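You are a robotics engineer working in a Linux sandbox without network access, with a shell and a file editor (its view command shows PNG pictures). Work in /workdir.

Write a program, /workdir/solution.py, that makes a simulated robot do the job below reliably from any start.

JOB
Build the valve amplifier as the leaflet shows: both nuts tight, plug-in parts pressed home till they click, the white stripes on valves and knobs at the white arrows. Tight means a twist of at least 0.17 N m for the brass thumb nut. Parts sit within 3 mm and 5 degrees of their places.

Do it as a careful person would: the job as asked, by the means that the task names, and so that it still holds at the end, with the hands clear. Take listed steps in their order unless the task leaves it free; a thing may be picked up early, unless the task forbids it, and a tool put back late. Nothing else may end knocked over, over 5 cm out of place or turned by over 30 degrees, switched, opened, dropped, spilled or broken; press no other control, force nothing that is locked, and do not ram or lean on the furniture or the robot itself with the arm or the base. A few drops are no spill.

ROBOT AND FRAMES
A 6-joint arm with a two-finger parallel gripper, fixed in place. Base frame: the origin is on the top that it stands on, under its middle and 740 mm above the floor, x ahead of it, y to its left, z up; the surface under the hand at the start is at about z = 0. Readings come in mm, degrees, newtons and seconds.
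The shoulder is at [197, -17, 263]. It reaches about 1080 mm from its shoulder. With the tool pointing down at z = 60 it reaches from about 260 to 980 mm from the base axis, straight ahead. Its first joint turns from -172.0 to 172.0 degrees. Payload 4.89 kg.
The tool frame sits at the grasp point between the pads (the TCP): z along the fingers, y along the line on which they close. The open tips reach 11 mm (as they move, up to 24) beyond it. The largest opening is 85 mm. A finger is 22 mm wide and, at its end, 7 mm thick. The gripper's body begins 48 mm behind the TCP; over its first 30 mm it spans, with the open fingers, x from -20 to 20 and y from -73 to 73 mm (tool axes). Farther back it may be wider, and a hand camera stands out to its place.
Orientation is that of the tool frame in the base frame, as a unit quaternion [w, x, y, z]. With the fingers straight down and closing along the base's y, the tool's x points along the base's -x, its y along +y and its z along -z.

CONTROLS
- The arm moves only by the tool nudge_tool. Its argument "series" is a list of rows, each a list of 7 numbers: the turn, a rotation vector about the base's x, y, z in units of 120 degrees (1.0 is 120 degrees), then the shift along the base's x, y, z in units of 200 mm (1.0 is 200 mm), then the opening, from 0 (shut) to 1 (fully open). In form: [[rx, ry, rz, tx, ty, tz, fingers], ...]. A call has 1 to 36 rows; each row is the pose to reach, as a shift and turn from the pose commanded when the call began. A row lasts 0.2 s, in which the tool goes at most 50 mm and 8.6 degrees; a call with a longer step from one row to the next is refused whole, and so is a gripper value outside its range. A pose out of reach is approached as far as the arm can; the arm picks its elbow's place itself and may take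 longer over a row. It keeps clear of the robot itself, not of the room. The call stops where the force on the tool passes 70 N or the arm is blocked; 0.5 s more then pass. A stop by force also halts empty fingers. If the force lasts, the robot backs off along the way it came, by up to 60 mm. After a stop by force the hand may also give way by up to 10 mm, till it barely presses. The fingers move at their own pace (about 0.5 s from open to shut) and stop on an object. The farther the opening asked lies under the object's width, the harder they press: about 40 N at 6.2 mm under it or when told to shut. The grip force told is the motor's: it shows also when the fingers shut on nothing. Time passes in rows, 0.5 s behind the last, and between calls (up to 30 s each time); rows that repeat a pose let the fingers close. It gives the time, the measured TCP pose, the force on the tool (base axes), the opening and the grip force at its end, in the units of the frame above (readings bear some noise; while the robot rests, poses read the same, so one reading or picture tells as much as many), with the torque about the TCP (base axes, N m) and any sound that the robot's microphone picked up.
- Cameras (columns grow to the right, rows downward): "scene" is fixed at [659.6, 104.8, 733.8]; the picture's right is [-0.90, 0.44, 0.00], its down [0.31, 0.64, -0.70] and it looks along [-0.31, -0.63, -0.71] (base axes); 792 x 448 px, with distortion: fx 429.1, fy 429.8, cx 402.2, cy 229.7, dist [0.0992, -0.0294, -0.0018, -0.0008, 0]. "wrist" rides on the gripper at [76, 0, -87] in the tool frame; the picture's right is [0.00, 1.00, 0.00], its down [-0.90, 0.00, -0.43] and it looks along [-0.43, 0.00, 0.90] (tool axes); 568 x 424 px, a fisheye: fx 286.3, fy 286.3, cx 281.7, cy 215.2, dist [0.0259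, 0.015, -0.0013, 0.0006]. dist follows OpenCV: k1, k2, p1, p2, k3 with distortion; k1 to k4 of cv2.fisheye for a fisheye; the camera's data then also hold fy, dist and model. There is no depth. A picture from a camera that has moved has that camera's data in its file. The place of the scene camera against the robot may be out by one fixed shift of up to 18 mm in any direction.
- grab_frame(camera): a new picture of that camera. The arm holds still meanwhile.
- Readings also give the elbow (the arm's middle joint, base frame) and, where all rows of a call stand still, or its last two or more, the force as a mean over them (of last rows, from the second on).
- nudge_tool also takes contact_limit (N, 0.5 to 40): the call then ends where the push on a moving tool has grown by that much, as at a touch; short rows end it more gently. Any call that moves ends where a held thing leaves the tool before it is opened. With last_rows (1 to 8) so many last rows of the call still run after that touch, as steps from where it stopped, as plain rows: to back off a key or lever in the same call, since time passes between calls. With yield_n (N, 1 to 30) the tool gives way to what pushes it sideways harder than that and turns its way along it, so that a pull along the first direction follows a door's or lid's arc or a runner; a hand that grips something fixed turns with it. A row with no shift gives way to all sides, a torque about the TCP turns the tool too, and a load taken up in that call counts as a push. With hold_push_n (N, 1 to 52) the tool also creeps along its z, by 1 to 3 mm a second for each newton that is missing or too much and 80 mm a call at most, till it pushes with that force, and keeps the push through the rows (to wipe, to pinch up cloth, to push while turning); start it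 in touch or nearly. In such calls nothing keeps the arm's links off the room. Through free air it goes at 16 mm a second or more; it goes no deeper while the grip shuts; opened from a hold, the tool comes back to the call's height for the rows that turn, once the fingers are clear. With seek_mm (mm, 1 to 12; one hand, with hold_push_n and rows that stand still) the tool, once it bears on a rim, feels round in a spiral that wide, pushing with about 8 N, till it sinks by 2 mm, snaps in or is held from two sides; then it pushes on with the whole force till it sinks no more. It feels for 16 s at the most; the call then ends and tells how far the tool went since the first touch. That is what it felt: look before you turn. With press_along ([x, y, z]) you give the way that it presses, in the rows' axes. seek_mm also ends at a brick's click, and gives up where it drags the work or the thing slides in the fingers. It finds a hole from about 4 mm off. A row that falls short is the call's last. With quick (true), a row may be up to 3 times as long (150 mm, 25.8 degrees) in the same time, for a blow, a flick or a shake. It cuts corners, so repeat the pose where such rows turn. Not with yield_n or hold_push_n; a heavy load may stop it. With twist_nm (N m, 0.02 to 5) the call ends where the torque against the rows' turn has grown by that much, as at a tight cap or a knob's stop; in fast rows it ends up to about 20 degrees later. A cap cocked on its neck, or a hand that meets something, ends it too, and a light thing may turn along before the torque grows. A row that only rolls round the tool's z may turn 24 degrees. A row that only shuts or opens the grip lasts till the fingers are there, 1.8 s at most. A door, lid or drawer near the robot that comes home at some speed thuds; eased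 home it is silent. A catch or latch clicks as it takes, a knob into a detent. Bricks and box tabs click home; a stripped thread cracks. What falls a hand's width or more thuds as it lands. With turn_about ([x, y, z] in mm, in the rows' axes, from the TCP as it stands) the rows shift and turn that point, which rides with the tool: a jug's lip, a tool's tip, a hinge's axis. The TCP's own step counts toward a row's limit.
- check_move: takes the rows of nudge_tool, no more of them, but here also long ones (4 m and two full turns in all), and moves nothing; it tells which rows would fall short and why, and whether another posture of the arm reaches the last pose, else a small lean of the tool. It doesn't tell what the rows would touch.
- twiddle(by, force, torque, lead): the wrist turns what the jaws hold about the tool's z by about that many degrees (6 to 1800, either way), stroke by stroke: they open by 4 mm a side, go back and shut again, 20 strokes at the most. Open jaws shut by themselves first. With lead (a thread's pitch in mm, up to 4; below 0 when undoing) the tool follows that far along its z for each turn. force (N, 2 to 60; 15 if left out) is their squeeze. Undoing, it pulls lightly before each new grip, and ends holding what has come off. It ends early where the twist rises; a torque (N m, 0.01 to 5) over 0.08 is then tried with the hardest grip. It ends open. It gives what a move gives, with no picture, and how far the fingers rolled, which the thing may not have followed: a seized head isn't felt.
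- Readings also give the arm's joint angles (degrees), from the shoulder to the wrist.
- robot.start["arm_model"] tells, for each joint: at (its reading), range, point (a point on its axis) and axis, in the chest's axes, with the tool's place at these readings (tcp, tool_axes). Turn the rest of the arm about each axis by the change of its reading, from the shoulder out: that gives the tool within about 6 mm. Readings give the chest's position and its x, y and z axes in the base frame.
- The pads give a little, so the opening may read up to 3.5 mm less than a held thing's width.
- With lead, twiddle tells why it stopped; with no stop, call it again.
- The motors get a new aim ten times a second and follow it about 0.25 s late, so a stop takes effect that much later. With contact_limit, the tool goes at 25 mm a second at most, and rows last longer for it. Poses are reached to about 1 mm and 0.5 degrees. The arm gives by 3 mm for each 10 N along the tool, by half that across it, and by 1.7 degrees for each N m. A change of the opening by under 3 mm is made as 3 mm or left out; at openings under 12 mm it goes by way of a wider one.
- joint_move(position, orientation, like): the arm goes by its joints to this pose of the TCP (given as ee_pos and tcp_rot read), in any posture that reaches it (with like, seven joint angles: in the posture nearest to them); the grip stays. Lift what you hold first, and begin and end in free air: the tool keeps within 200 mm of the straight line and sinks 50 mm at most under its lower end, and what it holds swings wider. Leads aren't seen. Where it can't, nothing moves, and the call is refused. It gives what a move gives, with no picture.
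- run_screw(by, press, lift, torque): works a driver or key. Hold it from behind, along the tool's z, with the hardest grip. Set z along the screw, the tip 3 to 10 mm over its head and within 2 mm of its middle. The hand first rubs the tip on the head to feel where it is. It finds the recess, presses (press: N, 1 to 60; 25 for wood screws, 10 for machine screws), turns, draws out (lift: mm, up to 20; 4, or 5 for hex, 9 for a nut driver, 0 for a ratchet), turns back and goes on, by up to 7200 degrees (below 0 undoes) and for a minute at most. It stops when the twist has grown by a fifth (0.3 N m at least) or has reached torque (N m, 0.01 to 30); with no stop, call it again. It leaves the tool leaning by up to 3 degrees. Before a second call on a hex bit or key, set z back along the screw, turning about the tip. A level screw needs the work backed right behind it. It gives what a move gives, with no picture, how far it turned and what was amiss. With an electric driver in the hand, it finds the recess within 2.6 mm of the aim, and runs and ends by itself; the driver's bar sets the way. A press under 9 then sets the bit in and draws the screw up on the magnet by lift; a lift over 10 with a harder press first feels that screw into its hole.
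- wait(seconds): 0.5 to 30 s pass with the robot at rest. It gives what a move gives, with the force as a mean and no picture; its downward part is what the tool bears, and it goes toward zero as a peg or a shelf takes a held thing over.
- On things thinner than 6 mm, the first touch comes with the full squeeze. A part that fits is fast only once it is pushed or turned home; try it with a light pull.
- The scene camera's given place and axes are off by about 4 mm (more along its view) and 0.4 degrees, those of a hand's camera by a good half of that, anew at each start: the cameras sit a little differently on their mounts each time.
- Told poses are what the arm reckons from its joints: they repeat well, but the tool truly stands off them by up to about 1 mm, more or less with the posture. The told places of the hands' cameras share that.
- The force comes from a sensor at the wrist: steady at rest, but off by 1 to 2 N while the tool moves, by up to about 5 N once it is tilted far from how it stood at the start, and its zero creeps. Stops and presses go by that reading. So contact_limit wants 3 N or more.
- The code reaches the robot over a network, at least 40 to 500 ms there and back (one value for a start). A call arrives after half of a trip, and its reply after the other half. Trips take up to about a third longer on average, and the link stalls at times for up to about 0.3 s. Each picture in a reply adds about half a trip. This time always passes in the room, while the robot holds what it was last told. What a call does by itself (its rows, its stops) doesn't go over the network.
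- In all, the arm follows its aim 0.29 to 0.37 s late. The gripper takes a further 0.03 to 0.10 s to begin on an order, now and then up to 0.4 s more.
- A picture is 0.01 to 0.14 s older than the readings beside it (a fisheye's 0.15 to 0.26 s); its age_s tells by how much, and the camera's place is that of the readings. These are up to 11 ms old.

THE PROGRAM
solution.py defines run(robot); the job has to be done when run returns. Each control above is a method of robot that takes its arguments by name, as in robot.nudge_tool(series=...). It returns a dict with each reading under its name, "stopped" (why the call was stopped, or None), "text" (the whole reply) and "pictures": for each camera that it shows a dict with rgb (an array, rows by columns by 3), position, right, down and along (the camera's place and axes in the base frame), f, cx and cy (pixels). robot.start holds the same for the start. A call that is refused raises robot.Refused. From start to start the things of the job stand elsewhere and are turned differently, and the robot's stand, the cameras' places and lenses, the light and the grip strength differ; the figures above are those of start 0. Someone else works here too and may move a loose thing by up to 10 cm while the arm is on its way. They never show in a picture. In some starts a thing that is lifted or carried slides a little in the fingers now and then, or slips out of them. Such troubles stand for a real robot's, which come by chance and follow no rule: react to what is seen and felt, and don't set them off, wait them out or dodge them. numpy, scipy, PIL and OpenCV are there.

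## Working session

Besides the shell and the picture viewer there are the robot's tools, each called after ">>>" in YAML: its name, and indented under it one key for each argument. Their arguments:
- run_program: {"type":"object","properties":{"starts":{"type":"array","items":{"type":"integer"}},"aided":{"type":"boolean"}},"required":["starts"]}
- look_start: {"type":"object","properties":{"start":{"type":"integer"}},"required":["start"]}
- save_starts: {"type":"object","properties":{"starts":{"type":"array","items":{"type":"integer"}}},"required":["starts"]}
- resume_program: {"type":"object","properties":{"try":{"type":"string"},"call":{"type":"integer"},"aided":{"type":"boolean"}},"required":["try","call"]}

Start 0 reads:
clock: 0.0
ee_pos: [128.9, -546.2, 334.4]
tcp_rot: [0.0, 0.002, 1.0, 0.0]
contact_force: [0.0, 0.0, 0.0]
ft_torque: [0.0, 0.0, 0.0]
opening: 85.0
gripper_force: 0.1
joint angles: [-96.9, 7.7, 0.0, 98.3, 106.0, 90.0, -96.8]
elbow: [60.0, -56.9, 684.1]
chest position: [-0.0, -0.1, 262.9]
chest axes: [[1.0, -0.0004, 0.0], [0.0004, 1.0, 0.0], [0.0, 0.0, 1.0]]
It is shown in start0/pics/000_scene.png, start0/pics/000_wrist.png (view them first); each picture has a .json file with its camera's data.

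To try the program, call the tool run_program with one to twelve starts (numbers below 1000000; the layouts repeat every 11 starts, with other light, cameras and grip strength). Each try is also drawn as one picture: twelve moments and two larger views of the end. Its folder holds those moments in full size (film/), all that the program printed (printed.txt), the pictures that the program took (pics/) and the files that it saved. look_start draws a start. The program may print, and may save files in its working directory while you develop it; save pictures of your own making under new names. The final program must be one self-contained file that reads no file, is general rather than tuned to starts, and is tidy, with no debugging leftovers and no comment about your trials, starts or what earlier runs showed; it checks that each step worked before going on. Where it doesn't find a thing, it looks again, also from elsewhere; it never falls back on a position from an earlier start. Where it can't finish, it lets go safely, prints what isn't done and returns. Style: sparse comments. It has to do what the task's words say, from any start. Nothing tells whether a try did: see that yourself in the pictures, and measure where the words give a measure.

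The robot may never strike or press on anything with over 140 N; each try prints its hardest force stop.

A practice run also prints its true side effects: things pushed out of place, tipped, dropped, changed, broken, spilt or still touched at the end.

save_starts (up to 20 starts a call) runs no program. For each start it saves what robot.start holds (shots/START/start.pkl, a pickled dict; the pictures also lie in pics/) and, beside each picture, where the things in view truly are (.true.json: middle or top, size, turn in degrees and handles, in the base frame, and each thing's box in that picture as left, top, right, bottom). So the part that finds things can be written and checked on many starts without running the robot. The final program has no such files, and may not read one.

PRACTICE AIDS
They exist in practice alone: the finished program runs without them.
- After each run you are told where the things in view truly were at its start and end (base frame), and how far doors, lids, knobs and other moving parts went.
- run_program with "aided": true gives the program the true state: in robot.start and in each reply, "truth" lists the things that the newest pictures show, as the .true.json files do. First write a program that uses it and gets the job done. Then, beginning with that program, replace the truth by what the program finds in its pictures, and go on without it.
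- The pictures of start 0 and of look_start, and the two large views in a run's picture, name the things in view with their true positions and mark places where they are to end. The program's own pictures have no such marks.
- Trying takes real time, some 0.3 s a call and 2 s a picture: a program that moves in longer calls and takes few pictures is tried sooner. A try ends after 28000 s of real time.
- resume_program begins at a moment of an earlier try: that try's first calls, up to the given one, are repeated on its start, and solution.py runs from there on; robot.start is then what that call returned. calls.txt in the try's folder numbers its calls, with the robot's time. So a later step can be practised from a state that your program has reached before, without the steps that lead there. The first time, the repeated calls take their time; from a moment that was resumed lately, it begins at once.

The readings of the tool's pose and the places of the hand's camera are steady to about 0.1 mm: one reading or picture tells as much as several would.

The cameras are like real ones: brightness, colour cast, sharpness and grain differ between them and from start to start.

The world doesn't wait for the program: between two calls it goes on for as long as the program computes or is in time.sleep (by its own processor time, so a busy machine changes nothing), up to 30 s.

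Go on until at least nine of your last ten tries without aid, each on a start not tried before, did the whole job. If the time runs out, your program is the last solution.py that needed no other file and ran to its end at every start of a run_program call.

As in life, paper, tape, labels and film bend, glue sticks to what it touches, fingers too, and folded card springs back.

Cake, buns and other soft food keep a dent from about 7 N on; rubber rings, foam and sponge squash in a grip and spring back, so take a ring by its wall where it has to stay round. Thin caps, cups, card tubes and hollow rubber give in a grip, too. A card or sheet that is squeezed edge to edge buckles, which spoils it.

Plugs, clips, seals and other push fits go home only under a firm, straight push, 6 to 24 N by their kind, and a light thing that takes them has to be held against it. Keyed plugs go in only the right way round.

```bash
cd /workdir; ls -laR . | head -50; cat start0/pics/*.json; nproc; free -g; python3 -V; python3 -c "import cv2, numpy, scipy; print(cv2.__version__, numpy.__version__, scipy.__version__)"; pip list 2>/dev/null
```

```text
.:
total 16
drwxr-xr-x  4 agent agent 4096 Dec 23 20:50 .
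drwxr-xr-x 22 root  root  4096 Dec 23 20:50 ..
drwxr-xr-x  2 agent agent 4096 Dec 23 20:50 pics
drwxr-xr-x  3 agent agent 4096 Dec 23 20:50 start0

./pics:
total 8
drwxr-xr-x 2 agent agent 4096 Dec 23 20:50 .
drwxr-xr-x 4 agent agent 4096 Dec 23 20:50 ..

./start0:
total 12
drwxr-xr-x 3 agent agent 4096 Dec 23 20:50 .
drwxr-xr-x 4 agent agent 4096 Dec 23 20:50 ..
drwxr-xr-x 2 agent agent 4096 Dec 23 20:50 pics

./start0/pics:
total 892
drwxr-xr-x 2 agent agent   4096 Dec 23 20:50 .
drwxr-xr-x 3 agent agent   4096 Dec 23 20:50 ..
-rw-r--r-- 1 agent agent    273 Jan  1  1970 000_scene.json
-rw-r--r-- 1 agent agent 539821 Jan  1  1970 000_scene.png
-rw-r--r-- 1 agent agent    268 Jan  1  1970 000_wrist.json
-rw-r--r-- 1 agent agent 354728 Jan  1  1970 000_wrist.png
{"position": [659.6, 104.8, 733.8], "right": [-0.8994, 0.4371, 0.0], "down": [0.3119, 0.6418, -0.7005], "along": [-0.3062, -0.63, -0.7136], "f": 429.1, "cx": 402.2, "cy": 229.7, "fy": 429.8, "dist": [0.0992, -0.0294, -0.0018, -0.0008, 0], "model": "radial", "age_s": 0.099}{"position": [53.1, -545.7, 422.8], "right": [0.0016, 1.0, -0.0011], "down": [0.9021, -0.001, 0.4314], "along": [0.4314, -0.0017, -0.9021], "f": 286.3, "cx": 281.7, "cy": 215.2, "fy": 286.3, "dist": [0.0259, 0.015, -0.0013, 0.0006], "model": "fisheye", "age_s": 0.239}2
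               total        used        free      shared  buff/cache   available
Mem:               3           0           3           0           0           3
Swap:              0           0           0
Python 3.13.15
4.12.0 2.3.5 1.16.1
```

View /workdir/start0/pics/000_scene.png

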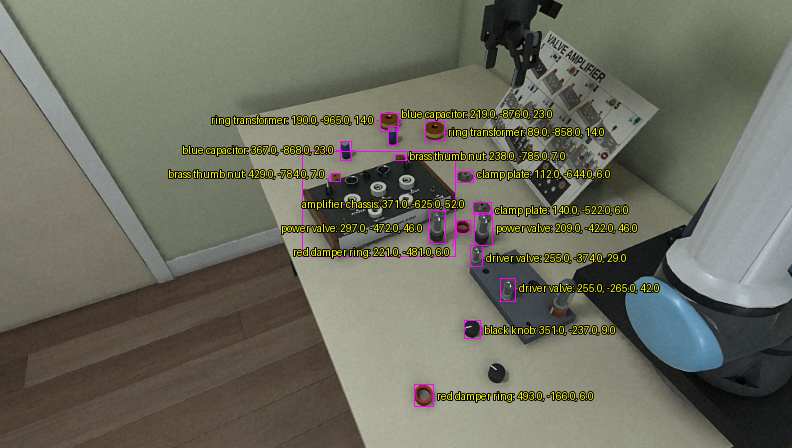

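View /workdir/start0/pics/000_wrist.png

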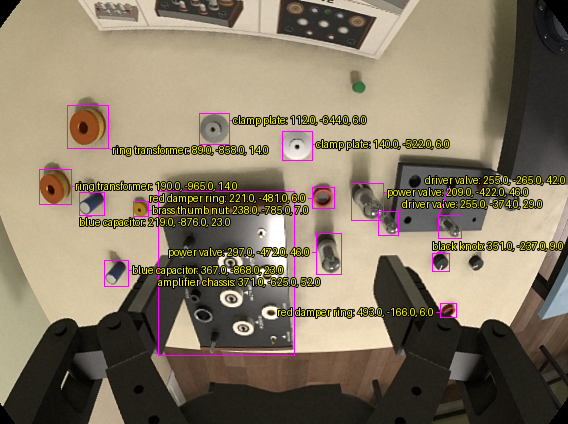

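>>> save_starts:
  starts: [0,1,2,3,4,5,6,7,8,9,10]

```text
shots/0: start.pkl, pics/000_scene.true.json, pics/000_wrist.true.json
shots/1: start.pkl, pics/000_scene.true.json, pics/000_wrist.true.json
shots/2: start.pkl, pics/000_scene.true.json, pics/000_wrist.true.json
shots/3: start.pkl, pics/000_scene.true.json, pics/000_wrist.true.json
shots/4: start.pkl, pics/000_scene.true.json, pics/000_wrist.true.json
shots/5: start.pkl, pics/000_scene.true.json, pics/000_wrist.true.json
shots/6: start.pkl, pics/000_scene.true.json, pics/000_wrist.true.json
shots/7: start.pkl, pics/000_scene.true.json, pics/000_wrist.true.json
shots/8: start.pkl, pics/000_scene.true.json, pics/000_wrist.true.json
shots/9: start.pkl, pics/000_scene.true.json, pics/000_wrist.true.json
shots/10: start.pkl, pics/000_scene.true.json, pics/000_wrist.true.json
```

```bash
cd /workdir; ls -R shots/0; cat shots/0/pics/000_scene.true.json; echo; cat shots/0/pics/000_wrist.true.json; echo; python3 -c "
import pickle
d=pickle.load(open('shots/0/start.pkl','rb'))
for k,v in d.items():
    if k=='pictures':
        for c,p in v.items(): print(c,{a:(b if a!='rgb' else b.shape) for a,b in p.items()})
    else: print(k,repr(v))
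"
```

```text
shots/0:
pics
start.pkl

shots/0/pics:
000_scene.json
000_scene.png
000_scene.true.json
000_wrist.json
000_wrist.png
000_wrist.true.json
{"time_s": 0.0, "things": [{"name": "amplifier chassis", "centre": [371.0, -625.0, 52.0], "size": [314.0, 190.0, 103.0], "yaw": -177.0, "tilt": 0, "foot_top_z": [0.0, 103.0], "box": [302, 151, 455, 256]}, {"name": "ring transformer", "centre": [190.0, -965.0, 14.0], "size": [54.0, 54.0, 28.0], "yaw": -25.0, "tilt": 0, "foot_top_z": [0.0, 28.0], "box": [380, 113, 398, 131]}, {"name": "clamp plate", "centre": [140.0, -522.0, 6.0], "size": [41.0, 41.0, 11.0], "yaw": -172.0, "tilt": 0, "foot_top_z": [0.0, 11.0], "box": [473, 202, 491, 214]}, {"name": "ring transformer", "centre": [89.0, -858.0, 14.0], "size": [54.0, 54.0, 28.0], "yaw": -10.0, "tilt": 0, "foot_top_z": [0.0, 28.0], "box": [425, 121, 444, 140]}, {"name": "clamp plate", "centre": [112.0, -644.0, 6.0], "size": [41.0, 41.0, 11.0], "yaw": -136.0, "tilt": 0, "foot_top_z": [0.0, 11.0], "box": [457, 171, 473, 182]}, {"name": "red damper ring", "centre": [493.0, -166.0, 6.0], "size": [31.0, 29.0, 12.0], "yaw": -84.0, "tilt": 0, "foot_top_z": [0.0, 12.0], "box": [414, 384, 433, 406]}, {"name": "red damper ring", "centre": [221.0, -481.0, 6.0], "size": [31.0, 29.0, 12.0], "yaw": 99.0, "tilt": 0, "foot_top_z": [0.0, 12.0], "box": [456, 220, 470, 233]}, {"name": "brass thumb nut", "centre": [429.0, -784.0, 7.0], "size": [23.0, 23.0, 14.0], "yaw": -50.0, "tilt": 0, "foot_top_z": [0.0, 14.0], "box": [331, 173, 340, 181]}, {"name": "brass thumb nut", "centre": [238.0, -785.0, 7.0], "size": [23.0, 23.0, 14.0], "yaw": -158.0, "tilt": 0, "foot_top_z": [0.0, 14.0], "box": [395, 154, 405, 160]}, {"name": "power valve", "centre": [297.0, -472.0, 46.0], "size": [32.0, 32.0, 92.0], "yaw":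 20.0, "tilt": 0, "foot_top_z": [0.0, 92.0], "box": [429, 210, 445, 243]}, {"name": "driver valve", "centre": [255.0, -374.0, 29.0], "size": [21.0, 21.0, 57.0], "yaw": 103.0, "tilt": 0, "foot_top_z": [0.0, 57.0], "box": [470, 245, 482, 266]}, {"name": "blue capacitor", "centre": [367.0, -868.0, 23.0], "size": [25.0, 25.0, 45.0], "yaw": -78.0, "tilt": 0, "foot_top_z": [0.0, 45.0], "box": [340, 141, 351, 160]}, {"name": "black knob", "centre": [351.0, -237.0, 9.0], "size": [28.0, 28.0, 18.0], "yaw": 80.0, "tilt": 0, "foot_top_z": [0.0, 18.0], "box": [464, 320, 480, 338]}, {"name": "power valve", "centre": [209.0, -422.0, 46.0], "size": [32.0, 32.0, 92.0], "yaw": -73.0, "tilt": 0, "foot_top_z": [0.0, 92.0], "box": [474, 212, 492, 245]}, {"name": "driver valve", "centre": [255.0, -265.0, 42.0], "size": [21.0, 21.0, 57.0], "yaw": 90.0, "tilt": 0, "foot_top_z": [13.0, 70.0], "box": [500, 278, 515, 301]}, {"name": "blue capacitor", "centre": [219.0, -876.0, 23.0], "size": [25.0, 25.0, 45.0], "yaw": -107.0, "tilt": 0, "foot_top_z": [0.0, 45.0], "box": [388, 126, 397, 145]}]}
{"time_s": 0.0, "things": [{"name": "amplifier chassis", "centre": [371.0, -625.0, 52.0], "size": [314.0, 190.0, 103.0], "yaw": -177.0, "tilt": 0, "foot_top_z": [0.0, 103.0], "box": [158, 191, 294, 355]}, {"name": "ring transformer", "centre": [190.0, -965.0, 14.0], "size": [54.0, 54.0, 28.0], "yaw": -25.0, "tilt": 0, "foot_top_z": [0.0, 28.0], "box": [39, 169, 71, 204]}, {"name": "clamp plate", "centre": [140.0, -522.0, 6.0], "size": [41.0, 41.0, 11.0], "yaw": -172.0, "tilt": 0, "foot_top_z": [0.0, 11.0], "box": [282, 131, 312, 160]}, {"name": "ring transformer", "centre": [89.0, -858.0, 14.0], "size": [54.0, 54.0, 28.0], "yaw": -10.0, "tilt": 0, "foot_top_z": [0.0, 28.0], "box": [67, 105, 108, 148]}, {"name":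 "clamp plate", "centre": [112.0, -644.0, 6.0], "size": [41.0, 41.0, 11.0], "yaw": -136.0, "tilt": 0, "foot_top_z": [0.0, 11.0], "box": [199, 113, 229, 144]}, {"name": "red damper ring", "centre": [493.0, -166.0, 6.0], "size": [31.0, 29.0, 12.0], "yaw": -84.0, "tilt": 0, "foot_top_z": [0.0, 12.0], "box": [440, 303, 456, 317]}, {"name": "red damper ring", "centre": [221.0, -481.0, 6.0], "size": [31.0, 29.0, 12.0], "yaw": 99.0, "tilt": 0, "foot_top_z": [0.0, 12.0], "box": [312, 187, 334, 208]}, {"name": "brass thumb nut", "centre": [429.0, -784.0, 7.0], "size": [23.0, 23.0, 14.0], "yaw": -50.0, "tilt": 0, "foot_top_z": [0.0, 14.0]}, {"name": "brass thumb nut", "centre": [238.0, -785.0, 7.0], "size": [23.0, 23.0, 14.0], "yaw": -158.0, "tilt": 0, "foot_top_z": [0.0, 14.0], "box": [133, 201, 148, 216]}, {"name": "power valve", "centre": [297.0, -472.0, 46.0], "size": [32.0, 32.0, 92.0], "yaw": 20.0, "tilt": 0, "foot_top_z": [0.0, 92.0], "box": [316, 233, 341, 274]}, {"name": "driver valve", "centre": [255.0, -374.0, 29.0], "size": [21.0, 21.0, 57.0], "yaw": 103.0, "tilt": 0, "foot_top_z": [0.0, 57.0], "box": [378, 211, 398, 235]}, {"name": "blue capacitor", "centre": [367.0, -868.0, 23.0], "size": [25.0, 25.0, 45.0], "yaw": -78.0, "tilt": 0, "foot_top_z": [0.0, 45.0], "box": [104, 260, 128, 286]}, {"name": "black knob", "centre": [351.0, -237.0, 9.0], "size": [28.0, 28.0, 18.0], "yaw": 80.0, "tilt": 0, "foot_top_z": [0.0, 18.0], "box": [432, 253, 449, 271]}, {"name": "power valve", "centre": [209.0, -422.0, 46.0], "size": [32.0, 32.0, 92.0], "yaw": -73.0, "tilt": 0, "foot_top_z": [0.0, 92.0], "box": [351, 183, 383, 220]}, {"name": "driver valve", "centre": [255.0, -265.0, 42.0], "size": [21.0, 21.0, 57.0], "yaw": 90.0, "tilt": 0, "foot_top_z": [13.0, 70.0], "box": [438, 215,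 461, 238]}, {"name": "blue capacitor", "centre": [219.0, -876.0, 23.0], "size": [25.0, 25.0, 45.0], "yaw": -107.0, "tilt": 0, "foot_top_z": [0.0, 45.0], "box": [79, 192, 104, 215]}]}
stopped None
text 'clock: 0.0\nee_pos: [128.9, -546.2, 334.4]\ntcp_rot: [0.0, 0.002, 1.0, 0.0]\ncontact_force: [0.0, 0.0, 0.0]\nft_torque: [0.0, 0.0, 0.0]\nopening: 85.0\ngripper_force: 0.1\njoint angles: [-96.9, 7.7, 0.0, 98.3, 106.0, 90.0, -96.8]\nelbow: [60.0, -56.9, 684.1]\nchest position: [-0.0, -0.1, 262.9]\nchest axes: [[1.0, -0.0004, 0.0], [0.0004, 1.0, 0.0], [0.0, 0.0, 1.0]]'
clock 0.0
ee_pos [128.9, -546.2, 334.4]
tcp_rot [0.0, 0.002, 1.0, 0.0]
contact_force [0.0, 0.0, 0.0]
ft_torque [0.0, 0.0, 0.0]
opening 85.0
gripper_force 0.1
joint angles [-96.9, 7.7, 0.0, 98.3, 106.0, 90.0, -96.8]
elbow [60.0, -56.9, 684.1]
chest position [-0.0, -0.1, 262.9]
chest axes [[1.0, -0.0004, 0.0], [0.0004, 1.0, 0.0], [0.0, 0.0, 1.0]]
scene {'position': array([659.6, 104.8, 733.8]), 'right': array([-0.8994,  0.4371,  0.    ]), 'down': array([ 0.3119,  0.6418, -0.7005]), 'along': array([-0.3062, -0.63  , -0.7136]), 'f': 429.1, 'cx': 402.2, 'cy': 229.7, 'fy': 429.8, 'dist': array([ 0.0992, -0.0294, -0.0018, -0.0008,  0.    ]), 'model': 'radial', 'age_s': 0.099, 'rgb': (448, 792, 3)}
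wrist {'position': array([  53.1, -545.7,  422.8]), 'right': array([ 0.0016,  1.    , -0.0011]), 'down': array([ 0.9021, -0.001 ,  0.4314]), 'along': array([ 0.4314, -0.0017, -0.9021]), 'f': 286.3, 'cx': 281.7, 'cy': 215.2, 'fy': 286.3, 'dist': array([ 0.0259,  0.015 , -0.0013,  0.0006]), 'model': 'fisheye', 'age_s': 0.239, 'rgb': (424, 568, 3)}
arm_model {'at': [-96.89, 7.69, 0.0, 98.25, 105.97, 90.02, -96.75], 'range': [[-170.0, 170.0], [-95.0, 112.0], [0.0, 0.0], [2.0, 164.0], [-66.0, 273.0], [-170.0, 170.0], [-175.0, 175.0]], 'point': [[60.0, 0.0, 0.0], [197.0, -16.6, 0.0], [197.0, -16.6, 0.0], [60.1, -57.3, 421.2], [14.9, -431.5, 313.6], [141.0, -446.7, 313.6], [129.0, -546.1, 213.6]], 'axis': [[0.0, 0.0, 1.0], [0.9928, -0.1199, 0.0], [0.0, 0.0, 0.0], [0.9928, -0.1199, 0.0], [-0.9928, 0.1199, 0.0], [0.1199, 0.9928, -0.0005], [-0.0004, -0.0005, -1.0]], 'slides': [False, False, False, False, False, False, False], 'tcp': [128.9, -546.1, 71.6], 'tool_axes': [[-1.0, 0.0024, 0.0004], [0.0024, 1.0, -0.0005], [-0.0004, -0.0005, -1.0]]}
```

```bash
cd /workdir; python3 -c "
import cv2, numpy as np
for name,ids in (('a',[0,1,2,3]),('b',[4,5,6,7]),('c',[8,9,10,0])):
    ims=[cv2.imread(f'shots/{i}/pics/000_scene.png') for i in ids]
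    print([i.shape for i in ims])
    ims=[cv2.resize(i,(792,448)) for i in ims]
    cv2.imwrite(f'/tmp/sc_{name}.png',np.vstack([np.hstack(ims[:2]),np.hstack(ims[2:])]))
im=cv2.imread('shots/0/pics/000_scene.png')
cv2.imwrite('/tmp/z.png',cv2.resize(im[20:380,280:680],None,fx=4,fy=4,interpolation=cv2.INTER_CUBIC))
"
python3 - <<'E'
import json,pickle
for i in range(11):
    d=pickle.load(open(f'/workdir/shots/{i}/start.pkl','rb'))
    print(i,d['ee_pos'],d['tcp_rot'],d['joint angles'],d['pictures']['scene']['position'],d['chest position'])
    t={}
    for c in ('scene','wrist'):
        for x in json.load(open(f'/workdir/shots/{i}/pics/000_{c}.true.json'))['things']:
            t[(x['name'],tuple(x['centre']))]=x
    for k in sorted(t): print('    ',k,t[k]['yaw'],t[k]['size'],t[k]['tilt'])
E
```

```text
[(448, 792, 3), (448, 792, 3), (448, 792, 3), (448, 792, 3)]
[(448, 792, 3), (448, 792, 3), (448, 792, 3), (448, 792, 3)]
[(448, 792, 3), (448, 792, 3), (448, 792, 3), (448, 792, 3)]
0 [128.9, -546.2, 334.4] [0.0, 0.002, 1.0, 0.0] [-96.9, 7.7, 0.0, 98.3, 106.0, 90.0, -96.8] [659.6 104.8 733.8] [-0.0, -0.1, 262.9]
     ('amplifier chassis', (371.0, -625.0, 52.0)) -177.0 [314.0, 190.0, 103.0] 0
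     ('black knob', (351.0, -237.0, 9.0)) 80.0 [28.0, 28.0, 18.0] 0
     ('blue capacitor', (219.0, -876.0, 23.0)) -107.0 [25.0, 25.0, 45.0] 0
     ('blue capacitor', (367.0, -868.0, 23.0)) -78.0 [25.0, 25.0, 45.0] 0
     ('brass thumb nut', (238.0, -785.0, 7.0)) -158.0 [23.0, 23.0, 14.0] 0
     ('brass thumb nut', (429.0, -784.0, 7.0)) -50.0 [23.0, 23.0, 14.0] 0
     ('clamp plate', (112.0, -644.0, 6.0)) -136.0 [41.0, 41.0, 11.0] 0
     ('clamp plate', (140.0, -522.0, 6.0)) -172.0 [41.0, 41.0, 11.0] 0
     ('driver valve', (255.0, -374.0, 29.0)) 103.0 [21.0, 21.0, 57.0] 0
     ('driver valve', (255.0, -265.0, 42.0)) 90.0 [21.0, 21.0, 57.0] 0
     ('power valve', (209.0, -422.0, 46.0)) -73.0 [32.0, 32.0, 92.0] 0
     ('power valve', (297.0, -472.0, 46.0)) 20.0 [32.0, 32.0, 92.0] 0
     ('red damper ring', (221.0, -481.0, 6.0)) 99.0 [31.0, 29.0, 12.0] 0
     ('red damper ring', (493.0, -166.0, 6.0)) -84.0 [31.0, 29.0, 12.0] 0
     ('ring transformer', (89.0, -858.0, 14.0)) -10.0 [54.0, 54.0, 28.0] 0
     ('ring transformer', (190.0, -965.0, 14.0)) -25.0 [54.0, 54.0, 28.0] 0
1 [97.5, -505.5, 263.5] [-0.001, 0.002, 1.0, -0.001] [-101.0, 5.5, 0.0, 112.0, 117.6, 90.1, -100.8] [ 826.6 -975.6  872.8] [-0.1, 0.2, 263.1]
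     ('amplifier chassis', (285.0, -550.0, 52.0)) 90.0 [314.0, 190.0, 103.0] 0
     ('black knob', (543.0, -297.0, 9.0)) -134.0 [28.0, 28.0, 18.0] 0
     ('blue capacitor', (168.0, -785.0, 23.0)) -125.0 [25.0, 25.0, 45.0] 0
     ('blue capacitor', (457.0, -752.0, 23.0)) 161.0 [25.0, 25.0, 45.0] 0
     ('brass thumb nut', (372.0, -840.0, 7.0)) 49.0 [23.0, 23.0, 14.0] 0
     ('brass thumb nut', (413.0, -630.0, 7.0)) -6.0 [23.0, 23.0, 14.0] 0
     ('clamp plate', (225.0, -905.0, 6.0)) 90.0 [41.0, 41.0, 11.0] 0
     ('clamp plate', (506.0, -573.0, 6.0)) 48.0 [41.0, 41.0, 11.0] 0
     ('driver valve', (307.0, -327.0, 42.0)) 89.0 [21.0, 21.0, 57.0] 0
     ('driver valve', (348.0, -254.0, 29.0)) 29.0 [21.0, 21.0, 57.0] 0
     ('power valve', (132.0, -257.0, 46.0)) -15.0 [32.0, 32.0, 92.0] 0
     ('power valve', (240.0, -257.0, 52.0)) 89.0 [32.0, 32.0, 92.0] 0
     ('red damper ring', (365.0, -157.0, 6.0)) -92.0 [31.0, 29.0, 12.0] 0
     ('red damper ring', (439.0, -263.0, 6.0)) 149.0 [31.0, 29.0, 12.0] 0
     ('ring transformer', (308.0, -912.0, 14.0)) 147.0 [54.0, 54.0, 28.0] 0
     ('ring transformer', (562.0, -703.0, 14.0)) 51.0 [54.0, 54.0, 28.0] 0
2 [209.0, 479.2, 322.1] [0.0, 0.0, 1.0, 0.0] [57.3, 1.6, 0.0, 106.8, 108.3, 90.0, 57.3] [1191.6  872.4  728. ] [0.1, 0.0, 262.9]
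     ('amplifier chassis', (548.0, 317.0, 52.0)) 176.0 [314.0, 190.0, 103.0] 0
     ('black knob', (137.0, 360.0, 9.0)) -81.0 [28.0, 28.0, 18.0] 0
     ('blue capacitor', (684.0, 163.0, 23.0)) 113.0 [25.0, 25.0, 45.0] 0
     ('blue capacitor', (891.0, 332.0, 23.0)) 84.0 [25.0, 25.0, 45.0] 0
     ('brass thumb nut', (693.0, 483.0, 7.0)) 163.0 [23.0, 23.0, 14.0] 0
     ('brass thumb nut', (834.0, 318.0, 7.0)) 155.0 [23.0, 23.0, 14.0] 0
     ('clamp plate', (453.0, 478.0, 6.0)) -9.0 [41.0, 41.0, 11.0] 0
     ('clamp plate', (1051.0, 278.0, 6.0)) -148.0 [41.0, 41.0, 11.0] 0
     ('driver valve', (266.0, 338.0, 42.0)) 178.0 [21.0, 21.0, 57.0] 0
     ('driver valve', (337.0, 395.0, 10.0)) 179.0 [21.0, 21.0, 57.0] 90
     ('power valve', (334.0, 268.0, 52.0)) 178.0 [32.0, 32.0, 92.0] 0
     ('power valve', (347.0, 116.0, 46.0)) 78.0 [32.0, 32.0, 92.0] 0
     ('red damper ring', (359.0, 517.0, 6.0)) -161.0 [31.0, 29.0, 12.0] 0
     ('red damper ring', (441.0, 125.0, 6.0)) 144.0 [31.0, 29.0, 12.0] 0
     ('ring transformer', (572.0, 149.0, 14.0)) -79.0 [54.0, 54.0, 28.0] 0
     ('ring transformer', (938.0, 165.0, 14.0)) 171.0 [54.0, 54.0, 28.0] 0
3 [91.0, -488.2, 373.1] [0.0, 0.0, 1.0, 0.0] [-102.3, -2.0, 0.0, 102.7, 100.7, 90.0, -102.3] [1181.3  141.7  925.5] [0.1, 0.1, 262.8]
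     ('amplifier chassis', (302.0, -440.0, 52.0)) -4.0 [314.0, 190.0, 103.0] 0
     ('black knob', (455.0, -244.0, 9.0)) 133.0 [28.0, 28.0, 18.0] 0
     ('blue capacitor', (51.0, -626.0, 23.0)) -128.0 [25.0, 25.0, 45.0] 0
     ('blue capacitor', (276.0, -695.0, 23.0)) 167.0 [25.0, 25.0, 45.0] 0
     ('brass thumb nut', (293.0, -579.0, 7.0)) 68.0 [23.0, 23.0, 14.0] 0
     ('brass thumb nut', (322.0, -635.0, 7.0)) -67.0 [23.0, 23.0, 14.0] 0
     ('clamp plate', (123.0, -768.0, 6.0)) 157.0 [41.0, 41.0, 11.0] 0
     ('clamp plate', (200.0, -595.0, 6.0)) -110.0 [41.0, 41.0, 11.0] 0
     ('driver valve', (205.0, -215.0, 42.0)) 90.0 [21.0, 21.0, 57.0] 0
     ('driver valve', (243.0, -249.0, 29.0)) -173.0 [21.0, 21.0, 57.0] 0
     ('power valve', (1.0, -274.0, 15.0)) -174.0 [32.0, 32.0, 92.0] 91
     ('power valve', (126.0, -266.0, 35.0)) 175.0 [32.0, 32.0, 92.0] 92
     ('red damper ring', (57.0, -495.0, 6.0)) 116.0 [31.0, 29.0, 12.0] 0
     ('red damper ring', (302.0, -217.0, 6.0)) -170.0 [31.0, 29.0, 12.0] 0
     ('ring transformer', (-22.0, -824.0, 14.0)) -17.0 [54.0, 54.0, 28.0] 0
     ('ring transformer', (286.0, -991.0, 14.0)) -159.0 [54.0, 54.0, 28.0] 0
4 [30.7, -480.8, 316.7] [0.0, 0.0, 1.0, 0.0] [-109.6, -1.0, 0.0, 110.3, 109.3, 90.0, -109.6] [836.6 -40.5 799.3] [-0.2, -0.2, 262.8]
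     ('amplifier chassis', (349.0, -532.0, 52.0)) -162.0 [314.0, 190.0, 103.0] 0
     ('black knob', (401.0, -244.0, 9.0)) 159.0 [28.0, 28.0, 18.0] 0
     ('blue capacitor', (191.0, -857.0, 23.0)) -176.0 [25.0, 25.0, 45.0] 0
     ('blue capacitor', (335.0, -845.0, 23.0)) 144.0 [25.0, 25.0, 45.0] 0
     ('brass thumb nut', (288.0, -733.0, 7.0)) -178.0 [23.0, 23.0, 14.0] 0
     ('brass thumb nut', (344.0, -716.0, 7.0)) 18.0 [23.0, 23.0, 14.0] 0
     ('clamp plate', (76.0, -941.0, 6.0)) 28.0 [41.0, 41.0, 11.0] 0
     ('clamp plate', (117.0, -826.0, 6.0)) -93.0 [41.0, 41.0, 11.0] 0
     ('driver valve', (205.0, -335.0, 42.0)) 90.0 [21.0, 21.0, 57.0] 0
     ('driver valve', (205.0, -265.0, 42.0)) 90.0 [21.0, 21.0, 57.0] 0
     ('power valve', (60.0, -293.0, 46.0)) 180.0 [32.0, 32.0, 92.0] 0
     ('power valve', (137.0, -265.0, 52.0)) 90.0 [32.0, 32.0, 92.0] 0
     ('red damper ring', (40.0, -556.0, 6.0)) 36.0 [31.0, 29.0, 12.0] 0
     ('red damper ring', (279.0, -355.0, 6.0)) -102.0 [31.0, 29.0, 12.0] 0
     ('ring transformer', (43.0, -767.0, 14.0)) -171.0 [54.0, 54.0, 28.0] 0
     ('ring transformer', (199.0, -735.0, 14.0)) -24.0 [54.0, 54.0, 28.0] 0
5 [400.3, -333.4, 313.2] [0.0, 0.001, 1.0, 0.0] [-60.7, -1.5, 0.0, 111.3, 109.8, 90.0, -60.7] [  830.4 -1167.2   799.3] [-0.1, 0.1, 263.0]
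     ('amplifier chassis', (300.0, -553.0, 52.0)) 86.0 [314.0, 190.0, 103.0] 0
     ('black knob', (475.0, -354.0, 9.0)) 42.0 [28.0, 28.0, 18.0] 0
     ('blue capacitor', (215.0, -818.0, 23.0)) -106.0 [25.0, 25.0, 45.0] 0
     ('blue capacitor', (469.0, -617.0, 23.0)) 139.0 [25.0, 25.0, 45.0] 0
     ('brass thumb nut', (304.0, -963.0, 7.0)) -164.0 [23.0, 23.0, 14.0] 0
     ('brass thumb nut', (446.0, -796.0, 7.0)) -96.0 [23.0, 23.0, 14.0] 0
     ('clamp plate', (223.0, -884.0, 6.0)) -64.0 [41.0, 41.0, 11.0] 0
     ('clamp plate', (305.0, -787.0, 6.0)) 7.0 [41.0, 41.0, 11.0] 0
     ('driver valve', (305.0, -335.0, 42.0)) 90.0 [21.0, 21.0, 57.0] 0
     ('driver valve', (358.0, -295.0, 29.0)) 21.0 [21.0, 21.0, 57.0] 0
     ('power valve', (237.0, -335.0, 52.0)) 90.0 [32.0, 32.0, 92.0] 0
     ('power valve', (237.0, -265.0, 52.0)) 90.0 [32.0, 32.0, 92.0] 0
     ('red damper ring', (128.0, -291.0, 6.0)) -8.0 [31.0, 29.0, 12.0] 0
     ('red damper ring', (378.0, -793.0, 6.0)) -53.0 [31.0, 29.0, 12.0] 0
     ('ring transformer', (117.0, -908.0, 14.0)) -146.0 [54.0, 54.0, 28.0] 0
     ('ring transformer', (227.0, -980.0, 14.0)) -13.0 [54.0, 54.0, 28.0] 0
6 [306.6, -470.2, 326.1] [0.0, 0.001, 1.0, 0.0] [-76.9, 5.4, 0.0, 102.1, 107.5, 90.0, -76.9] [ 1123.3 -1168.5  1062. ] [-0.0, 0.1, 263.2]
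     ('amplifier chassis', (244.0, -558.0, 52.0)) 91.0 [314.0, 190.0, 103.0] 0
     ('black knob', (360.0, -308.0, 9.0)) 118.0 [28.0, 28.0, 18.0] 0
     ('blue capacitor', (206.0, -925.0, 23.0)) -153.0 [25.0, 25.0, 45.0] 0
     ('blue capacitor', (383.0, -606.0, 23.0)) 24.0 [25.0, 25.0, 45.0] 0
     ('brass thumb nut', (318.0, -861.0, 7.0)) 39.0 [23.0, 23.0, 14.0] 0
     ('brass thumb nut', (500.0, -712.0, 7.0)) 38.0 [23.0, 23.0, 14.0] 0
     ('clamp plate', (98.0, -947.0, 6.0)) -151.0 [41.0, 41.0, 11.0] 0
     ('clamp plate', (458.0, -892.0, 6.0)) 69.0 [41.0, 41.0, 11.0] 0
     ('driver valve', (220.0, -277.0, 42.0)) 85.0 [21.0, 21.0, 57.0] 0
     ('driver valve', (279.0, -324.0, 10.0)) 92.0 [21.0, 21.0, 57.0] 90
     ('power valve', (146.0, -342.0, 52.0)) 85.0 [32.0, 32.0, 92.0] 0
     ('power valve', (152.0, -272.0, 52.0)) 85.0 [32.0, 32.0, 92.0] 0
     ('red damper ring', (200.0, -130.0, 6.0)) 91.0 [31.0, 29.0, 12.0] 0
     ('red damper ring', (320.0, -118.0, 6.0)) 139.0 [31.0, 29.0, 12.0] 0
     ('ring transformer', (124.0, -771.0, 14.0)) 138.0 [54.0, 54.0, 28.0] 0
     ('ring transformer', (219.0, -786.0, 14.0)) 160.0 [54.0, 54.0, 28.0] 0
7 [510.3, 223.2, 301.9] [0.0, 0.0, 1.0, 0.002] [10.7, 2.7, 0.0, 108.8, 111.5, 89.8, 10.7] [1225.5  505.7  783.5] [-0.7, 0.5, 263.0]
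     ('amplifier chassis', (627.0, 142.0, 52.0)) 124.0 [314.0, 190.0, 103.0] 0
     ('black knob', (871.0, 279.0, 9.0)) 45.0 [28.0, 28.0, 18.0] 0
     ('blue capacitor', (384.0, -89.0, 23.0)) 48.0 [25.0, 25.0, 45.0] 0
     ('blue capacitor', (478.0, 51.0, 23.0)) -143.0 [25.0, 25.0, 45.0] 0
     ('brass thumb nut', (379.0, 40.0, 7.0)) -83.0 [23.0, 23.0, 14.0] 0
     ('brass thumb nut', (472.0, -10.0, 7.0)) -21.0 [23.0, 23.0, 14.0] 0
     ('clamp plate', (341.0, -25.0, 6.0)) -138.0 [41.0, 41.0, 11.0] 0
     ('clamp plate', (381.0, -198.0, 6.0)) -131.0 [41.0, 41.0, 11.0] 0
     ('driver valve', (685.0, 326.0, 42.0)) 45.0 [21.0, 21.0, 57.0] 0
     ('driver valve', (736.0, 319.0, 29.0)) 35.0 [21.0, 21.0, 57.0] 0
     ('power valve', (637.0, 374.0, 52.0)) 45.0 [32.0, 32.0, 92.0] 0
     ('power valve', (687.0, 423.0, 52.0)) 45.0 [32.0, 32.0, 92.0] 0
     ('red damper ring', (492.0, 330.0, 6.0)) -169.0 [31.0, 29.0, 12.0] 0
     ('red damper ring', (979.0, 216.0, 6.0)) 19.0 [31.0, 29.0, 12.0] 0
     ('ring transformer', (331.0, 151.0, 14.0)) -92.0 [54.0, 54.0, 28.0] 0
     ('ring transformer', (470.0, -106.0, 14.0)) -99.0 [54.0, 54.0, 28.0] 0
8 [522.7, -58.3, 296.3] [0.0, 0.0, 1.0, 0.0] [-23.9, -1.9, 0.0, 114.3, 112.4, 90.0, -23.8] [  903.6 -1083.5  1243.1] [-2.0, -0.1, 263.3]
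     ('amplifier chassis', (411.0, -522.0, 52.0)) 176.0 [314.0, 190.0, 103.0] 0
     ('black knob', (410.0, -246.0, 9.0)) 114.0 [28.0, 28.0, 18.0] 0
     ('blue capacitor', (199.0, -972.0, 23.0)) -159.0 [25.0, 25.0, 45.0] 0
     ('blue capacitor', (312.0, -863.0, 23.0)) 158.0 [25.0, 25.0, 45.0] 0
     ('brass thumb nut', (342.0, -667.0, 7.0)) 52.0 [23.0, 23.0, 14.0] 0
     ('brass thumb nut', (422.0, -718.0, 7.0)) 176.0 [23.0, 23.0, 14.0] 0
     ('clamp plate', (155.0, -534.0, 6.0)) 180.0 [41.0, 41.0, 11.0] 0
     ('clamp plate', (306.0, -734.0, 6.0)) 143.0 [41.0, 41.0, 11.0] 0
     ('driver valve', (249.0, -208.0, 42.0)) 85.0 [21.0, 21.0, 57.0] 0
     ('driver valve', (340.0, -377.0, 29.0)) -152.0 [21.0, 21.0, 57.0] 0
     ('power valve', (71.0, -258.0, 15.0)) 95.0 [32.0, 32.0, 92.0] 92
     ('power valve', (181.0, -202.0, 52.0)) 85.0 [32.0, 32.0, 92.0] 0
     ('red damper ring', (372.0, -353.0, 6.0)) -48.0 [31.0, 29.0, 12.0] 0
     ('red damper ring', (502.0, -257.0, 6.0)) 80.0 [31.0, 29.0, 12.0] 0
     ('ring transformer', (174.0, -725.0, 14.0)) -34.0 [54.0, 54.0, 28.0] 0
     ('ring transformer', (510.0, -752.0, 14.0)) -177.0 [54.0, 54.0, 28.0] 0
9 [465.8, -165.9, 297.2] [0.0, 0.002, 1.0, -0.001] [-40.0, -6.3, 0.0, 118.2, 112.0, 90.0, -39.9] [ 840.4 -935.7  876.6] [0.1, 0.2, 263.1]
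     ('amplifier chassis', (425.0, -501.0, 52.0)) 5.0 [314.0, 190.0, 103.0] 0
     ('black knob', (489.0, -300.0, 9.0)) 47.0 [28.0, 28.0, 18.0] 0
     ('blue capacitor', (307.0, -668.0, 23.0)) -66.0 [25.0, 25.0, 45.0] 0
     ('blue capacitor', (425.0, -816.0, 23.0)) -167.0 [25.0, 25.0, 45.0] 0
     ('brass thumb nut', (341.0, -821.0, 7.0)) 132.0 [23.0, 23.0, 14.0] 0
     ('brass thumb nut', (506.0, -803.0, 7.0)) -125.0 [23.0, 23.0, 14.0] 0
     ('clamp plate', (211.0, -613.0, 6.0)) 129.0 [41.0, 41.0, 11.0] 0
     ('clamp plate', (369.0, -707.0, 6.0)) -14.0 [41.0, 41.0, 11.0] 0
     ('driver valve', (367.0, -330.0, 29.0)) -112.0 [21.0, 21.0, 57.0] 0
     ('driver valve', (393.0, -250.0, 10.0)) -93.0 [21.0, 21.0, 57.0] 90
     ('power valve', (164.0, -389.0, 46.0)) 22.0 [32.0, 32.0, 92.0] 0
     ('power valve', (265.0, -270.0, 52.0)) 88.0 [32.0, 32.0, 92.0] 0
     ('red damper ring', (417.0, -166.0, 6.0)) -135.0 [31.0, 29.0, 12.0] 0
     ('red damper ring', (434.0, -331.0, 6.0)) 21.0 [31.0, 29.0, 12.0] 0
     ('ring transformer', (222.0, -710.0, 14.0)) -150.0 [54.0, 54.0, 28.0] 0
     ('ring transformer', (295.0, -905.0, 14.0)) -171.0 [54.0, 54.0, 28.0] 0
10 [58.9, -578.8, 319.6] [0.0, 0.001, 1.0, 0.0] [-103.5, 12.1, 0.0, 95.2, 107.4, 90.0, -103.4] [  821.2 -1192.8   699.9] [0.1, 0.2, 263.0]
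     ('amplifier chassis', (285.0, -520.0, 52.0)) -176.0 [314.0, 190.0, 103.0] 0
     ('black knob', (454.0, -356.0, 9.0)) 109.0 [28.0, 28.0, 18.0] 0
     ('blue capacitor', (269.0, -698.0, 23.0)) 134.0 [25.0, 25.0, 45.0] 0
     ('blue capacitor', (492.0, -744.0, 23.0)) -80.0 [25.0, 25.0, 45.0] 0
     ('brass thumb nut', (426.0, -902.0, 7.0)) 34.0 [23.0, 23.0, 14.0] 0
     ('brass thumb nut', (518.0, -680.0, 7.0)) -74.0 [23.0, 23.0, 14.0] 0
     ('clamp plate', (210.0, -970.0, 6.0)) 13.0 [41.0, 41.0, 11.0] 0
     ('clamp plate', (232.0, -862.0, 6.0)) 122.0 [41.0, 41.0, 11.0] 0
     ('driver valve', (305.0, -335.0, 42.0)) 90.0 [21.0, 21.0, 57.0] 0
     ('driver valve', (305.0, -265.0, 42.0)) 90.0 [21.0, 21.0, 57.0] 0
     ('power valve', (102.0, -359.0, 46.0)) -78.0 [32.0, 32.0, 92.0] 0
     ('power valve', (217.0, -396.0, 37.0)) 42.0 [32.0, 32.0, 92.0] 44
     ('red damper ring', (382.0, -293.0, 6.0)) -107.0 [31.0, 29.0, 12.0] 0
     ('red damper ring', (432.0, -215.0, 6.0)) 178.0 [31.0, 29.0, 12.0] 0
     ('ring transformer', (184.0, -695.0, 14.0)) 106.0 [54.0, 54.0, 28.0] 0
     ('ring transformer', (394.0, -700.0, 14.0)) -1.0 [54.0, 54.0, 28.0] 0
```

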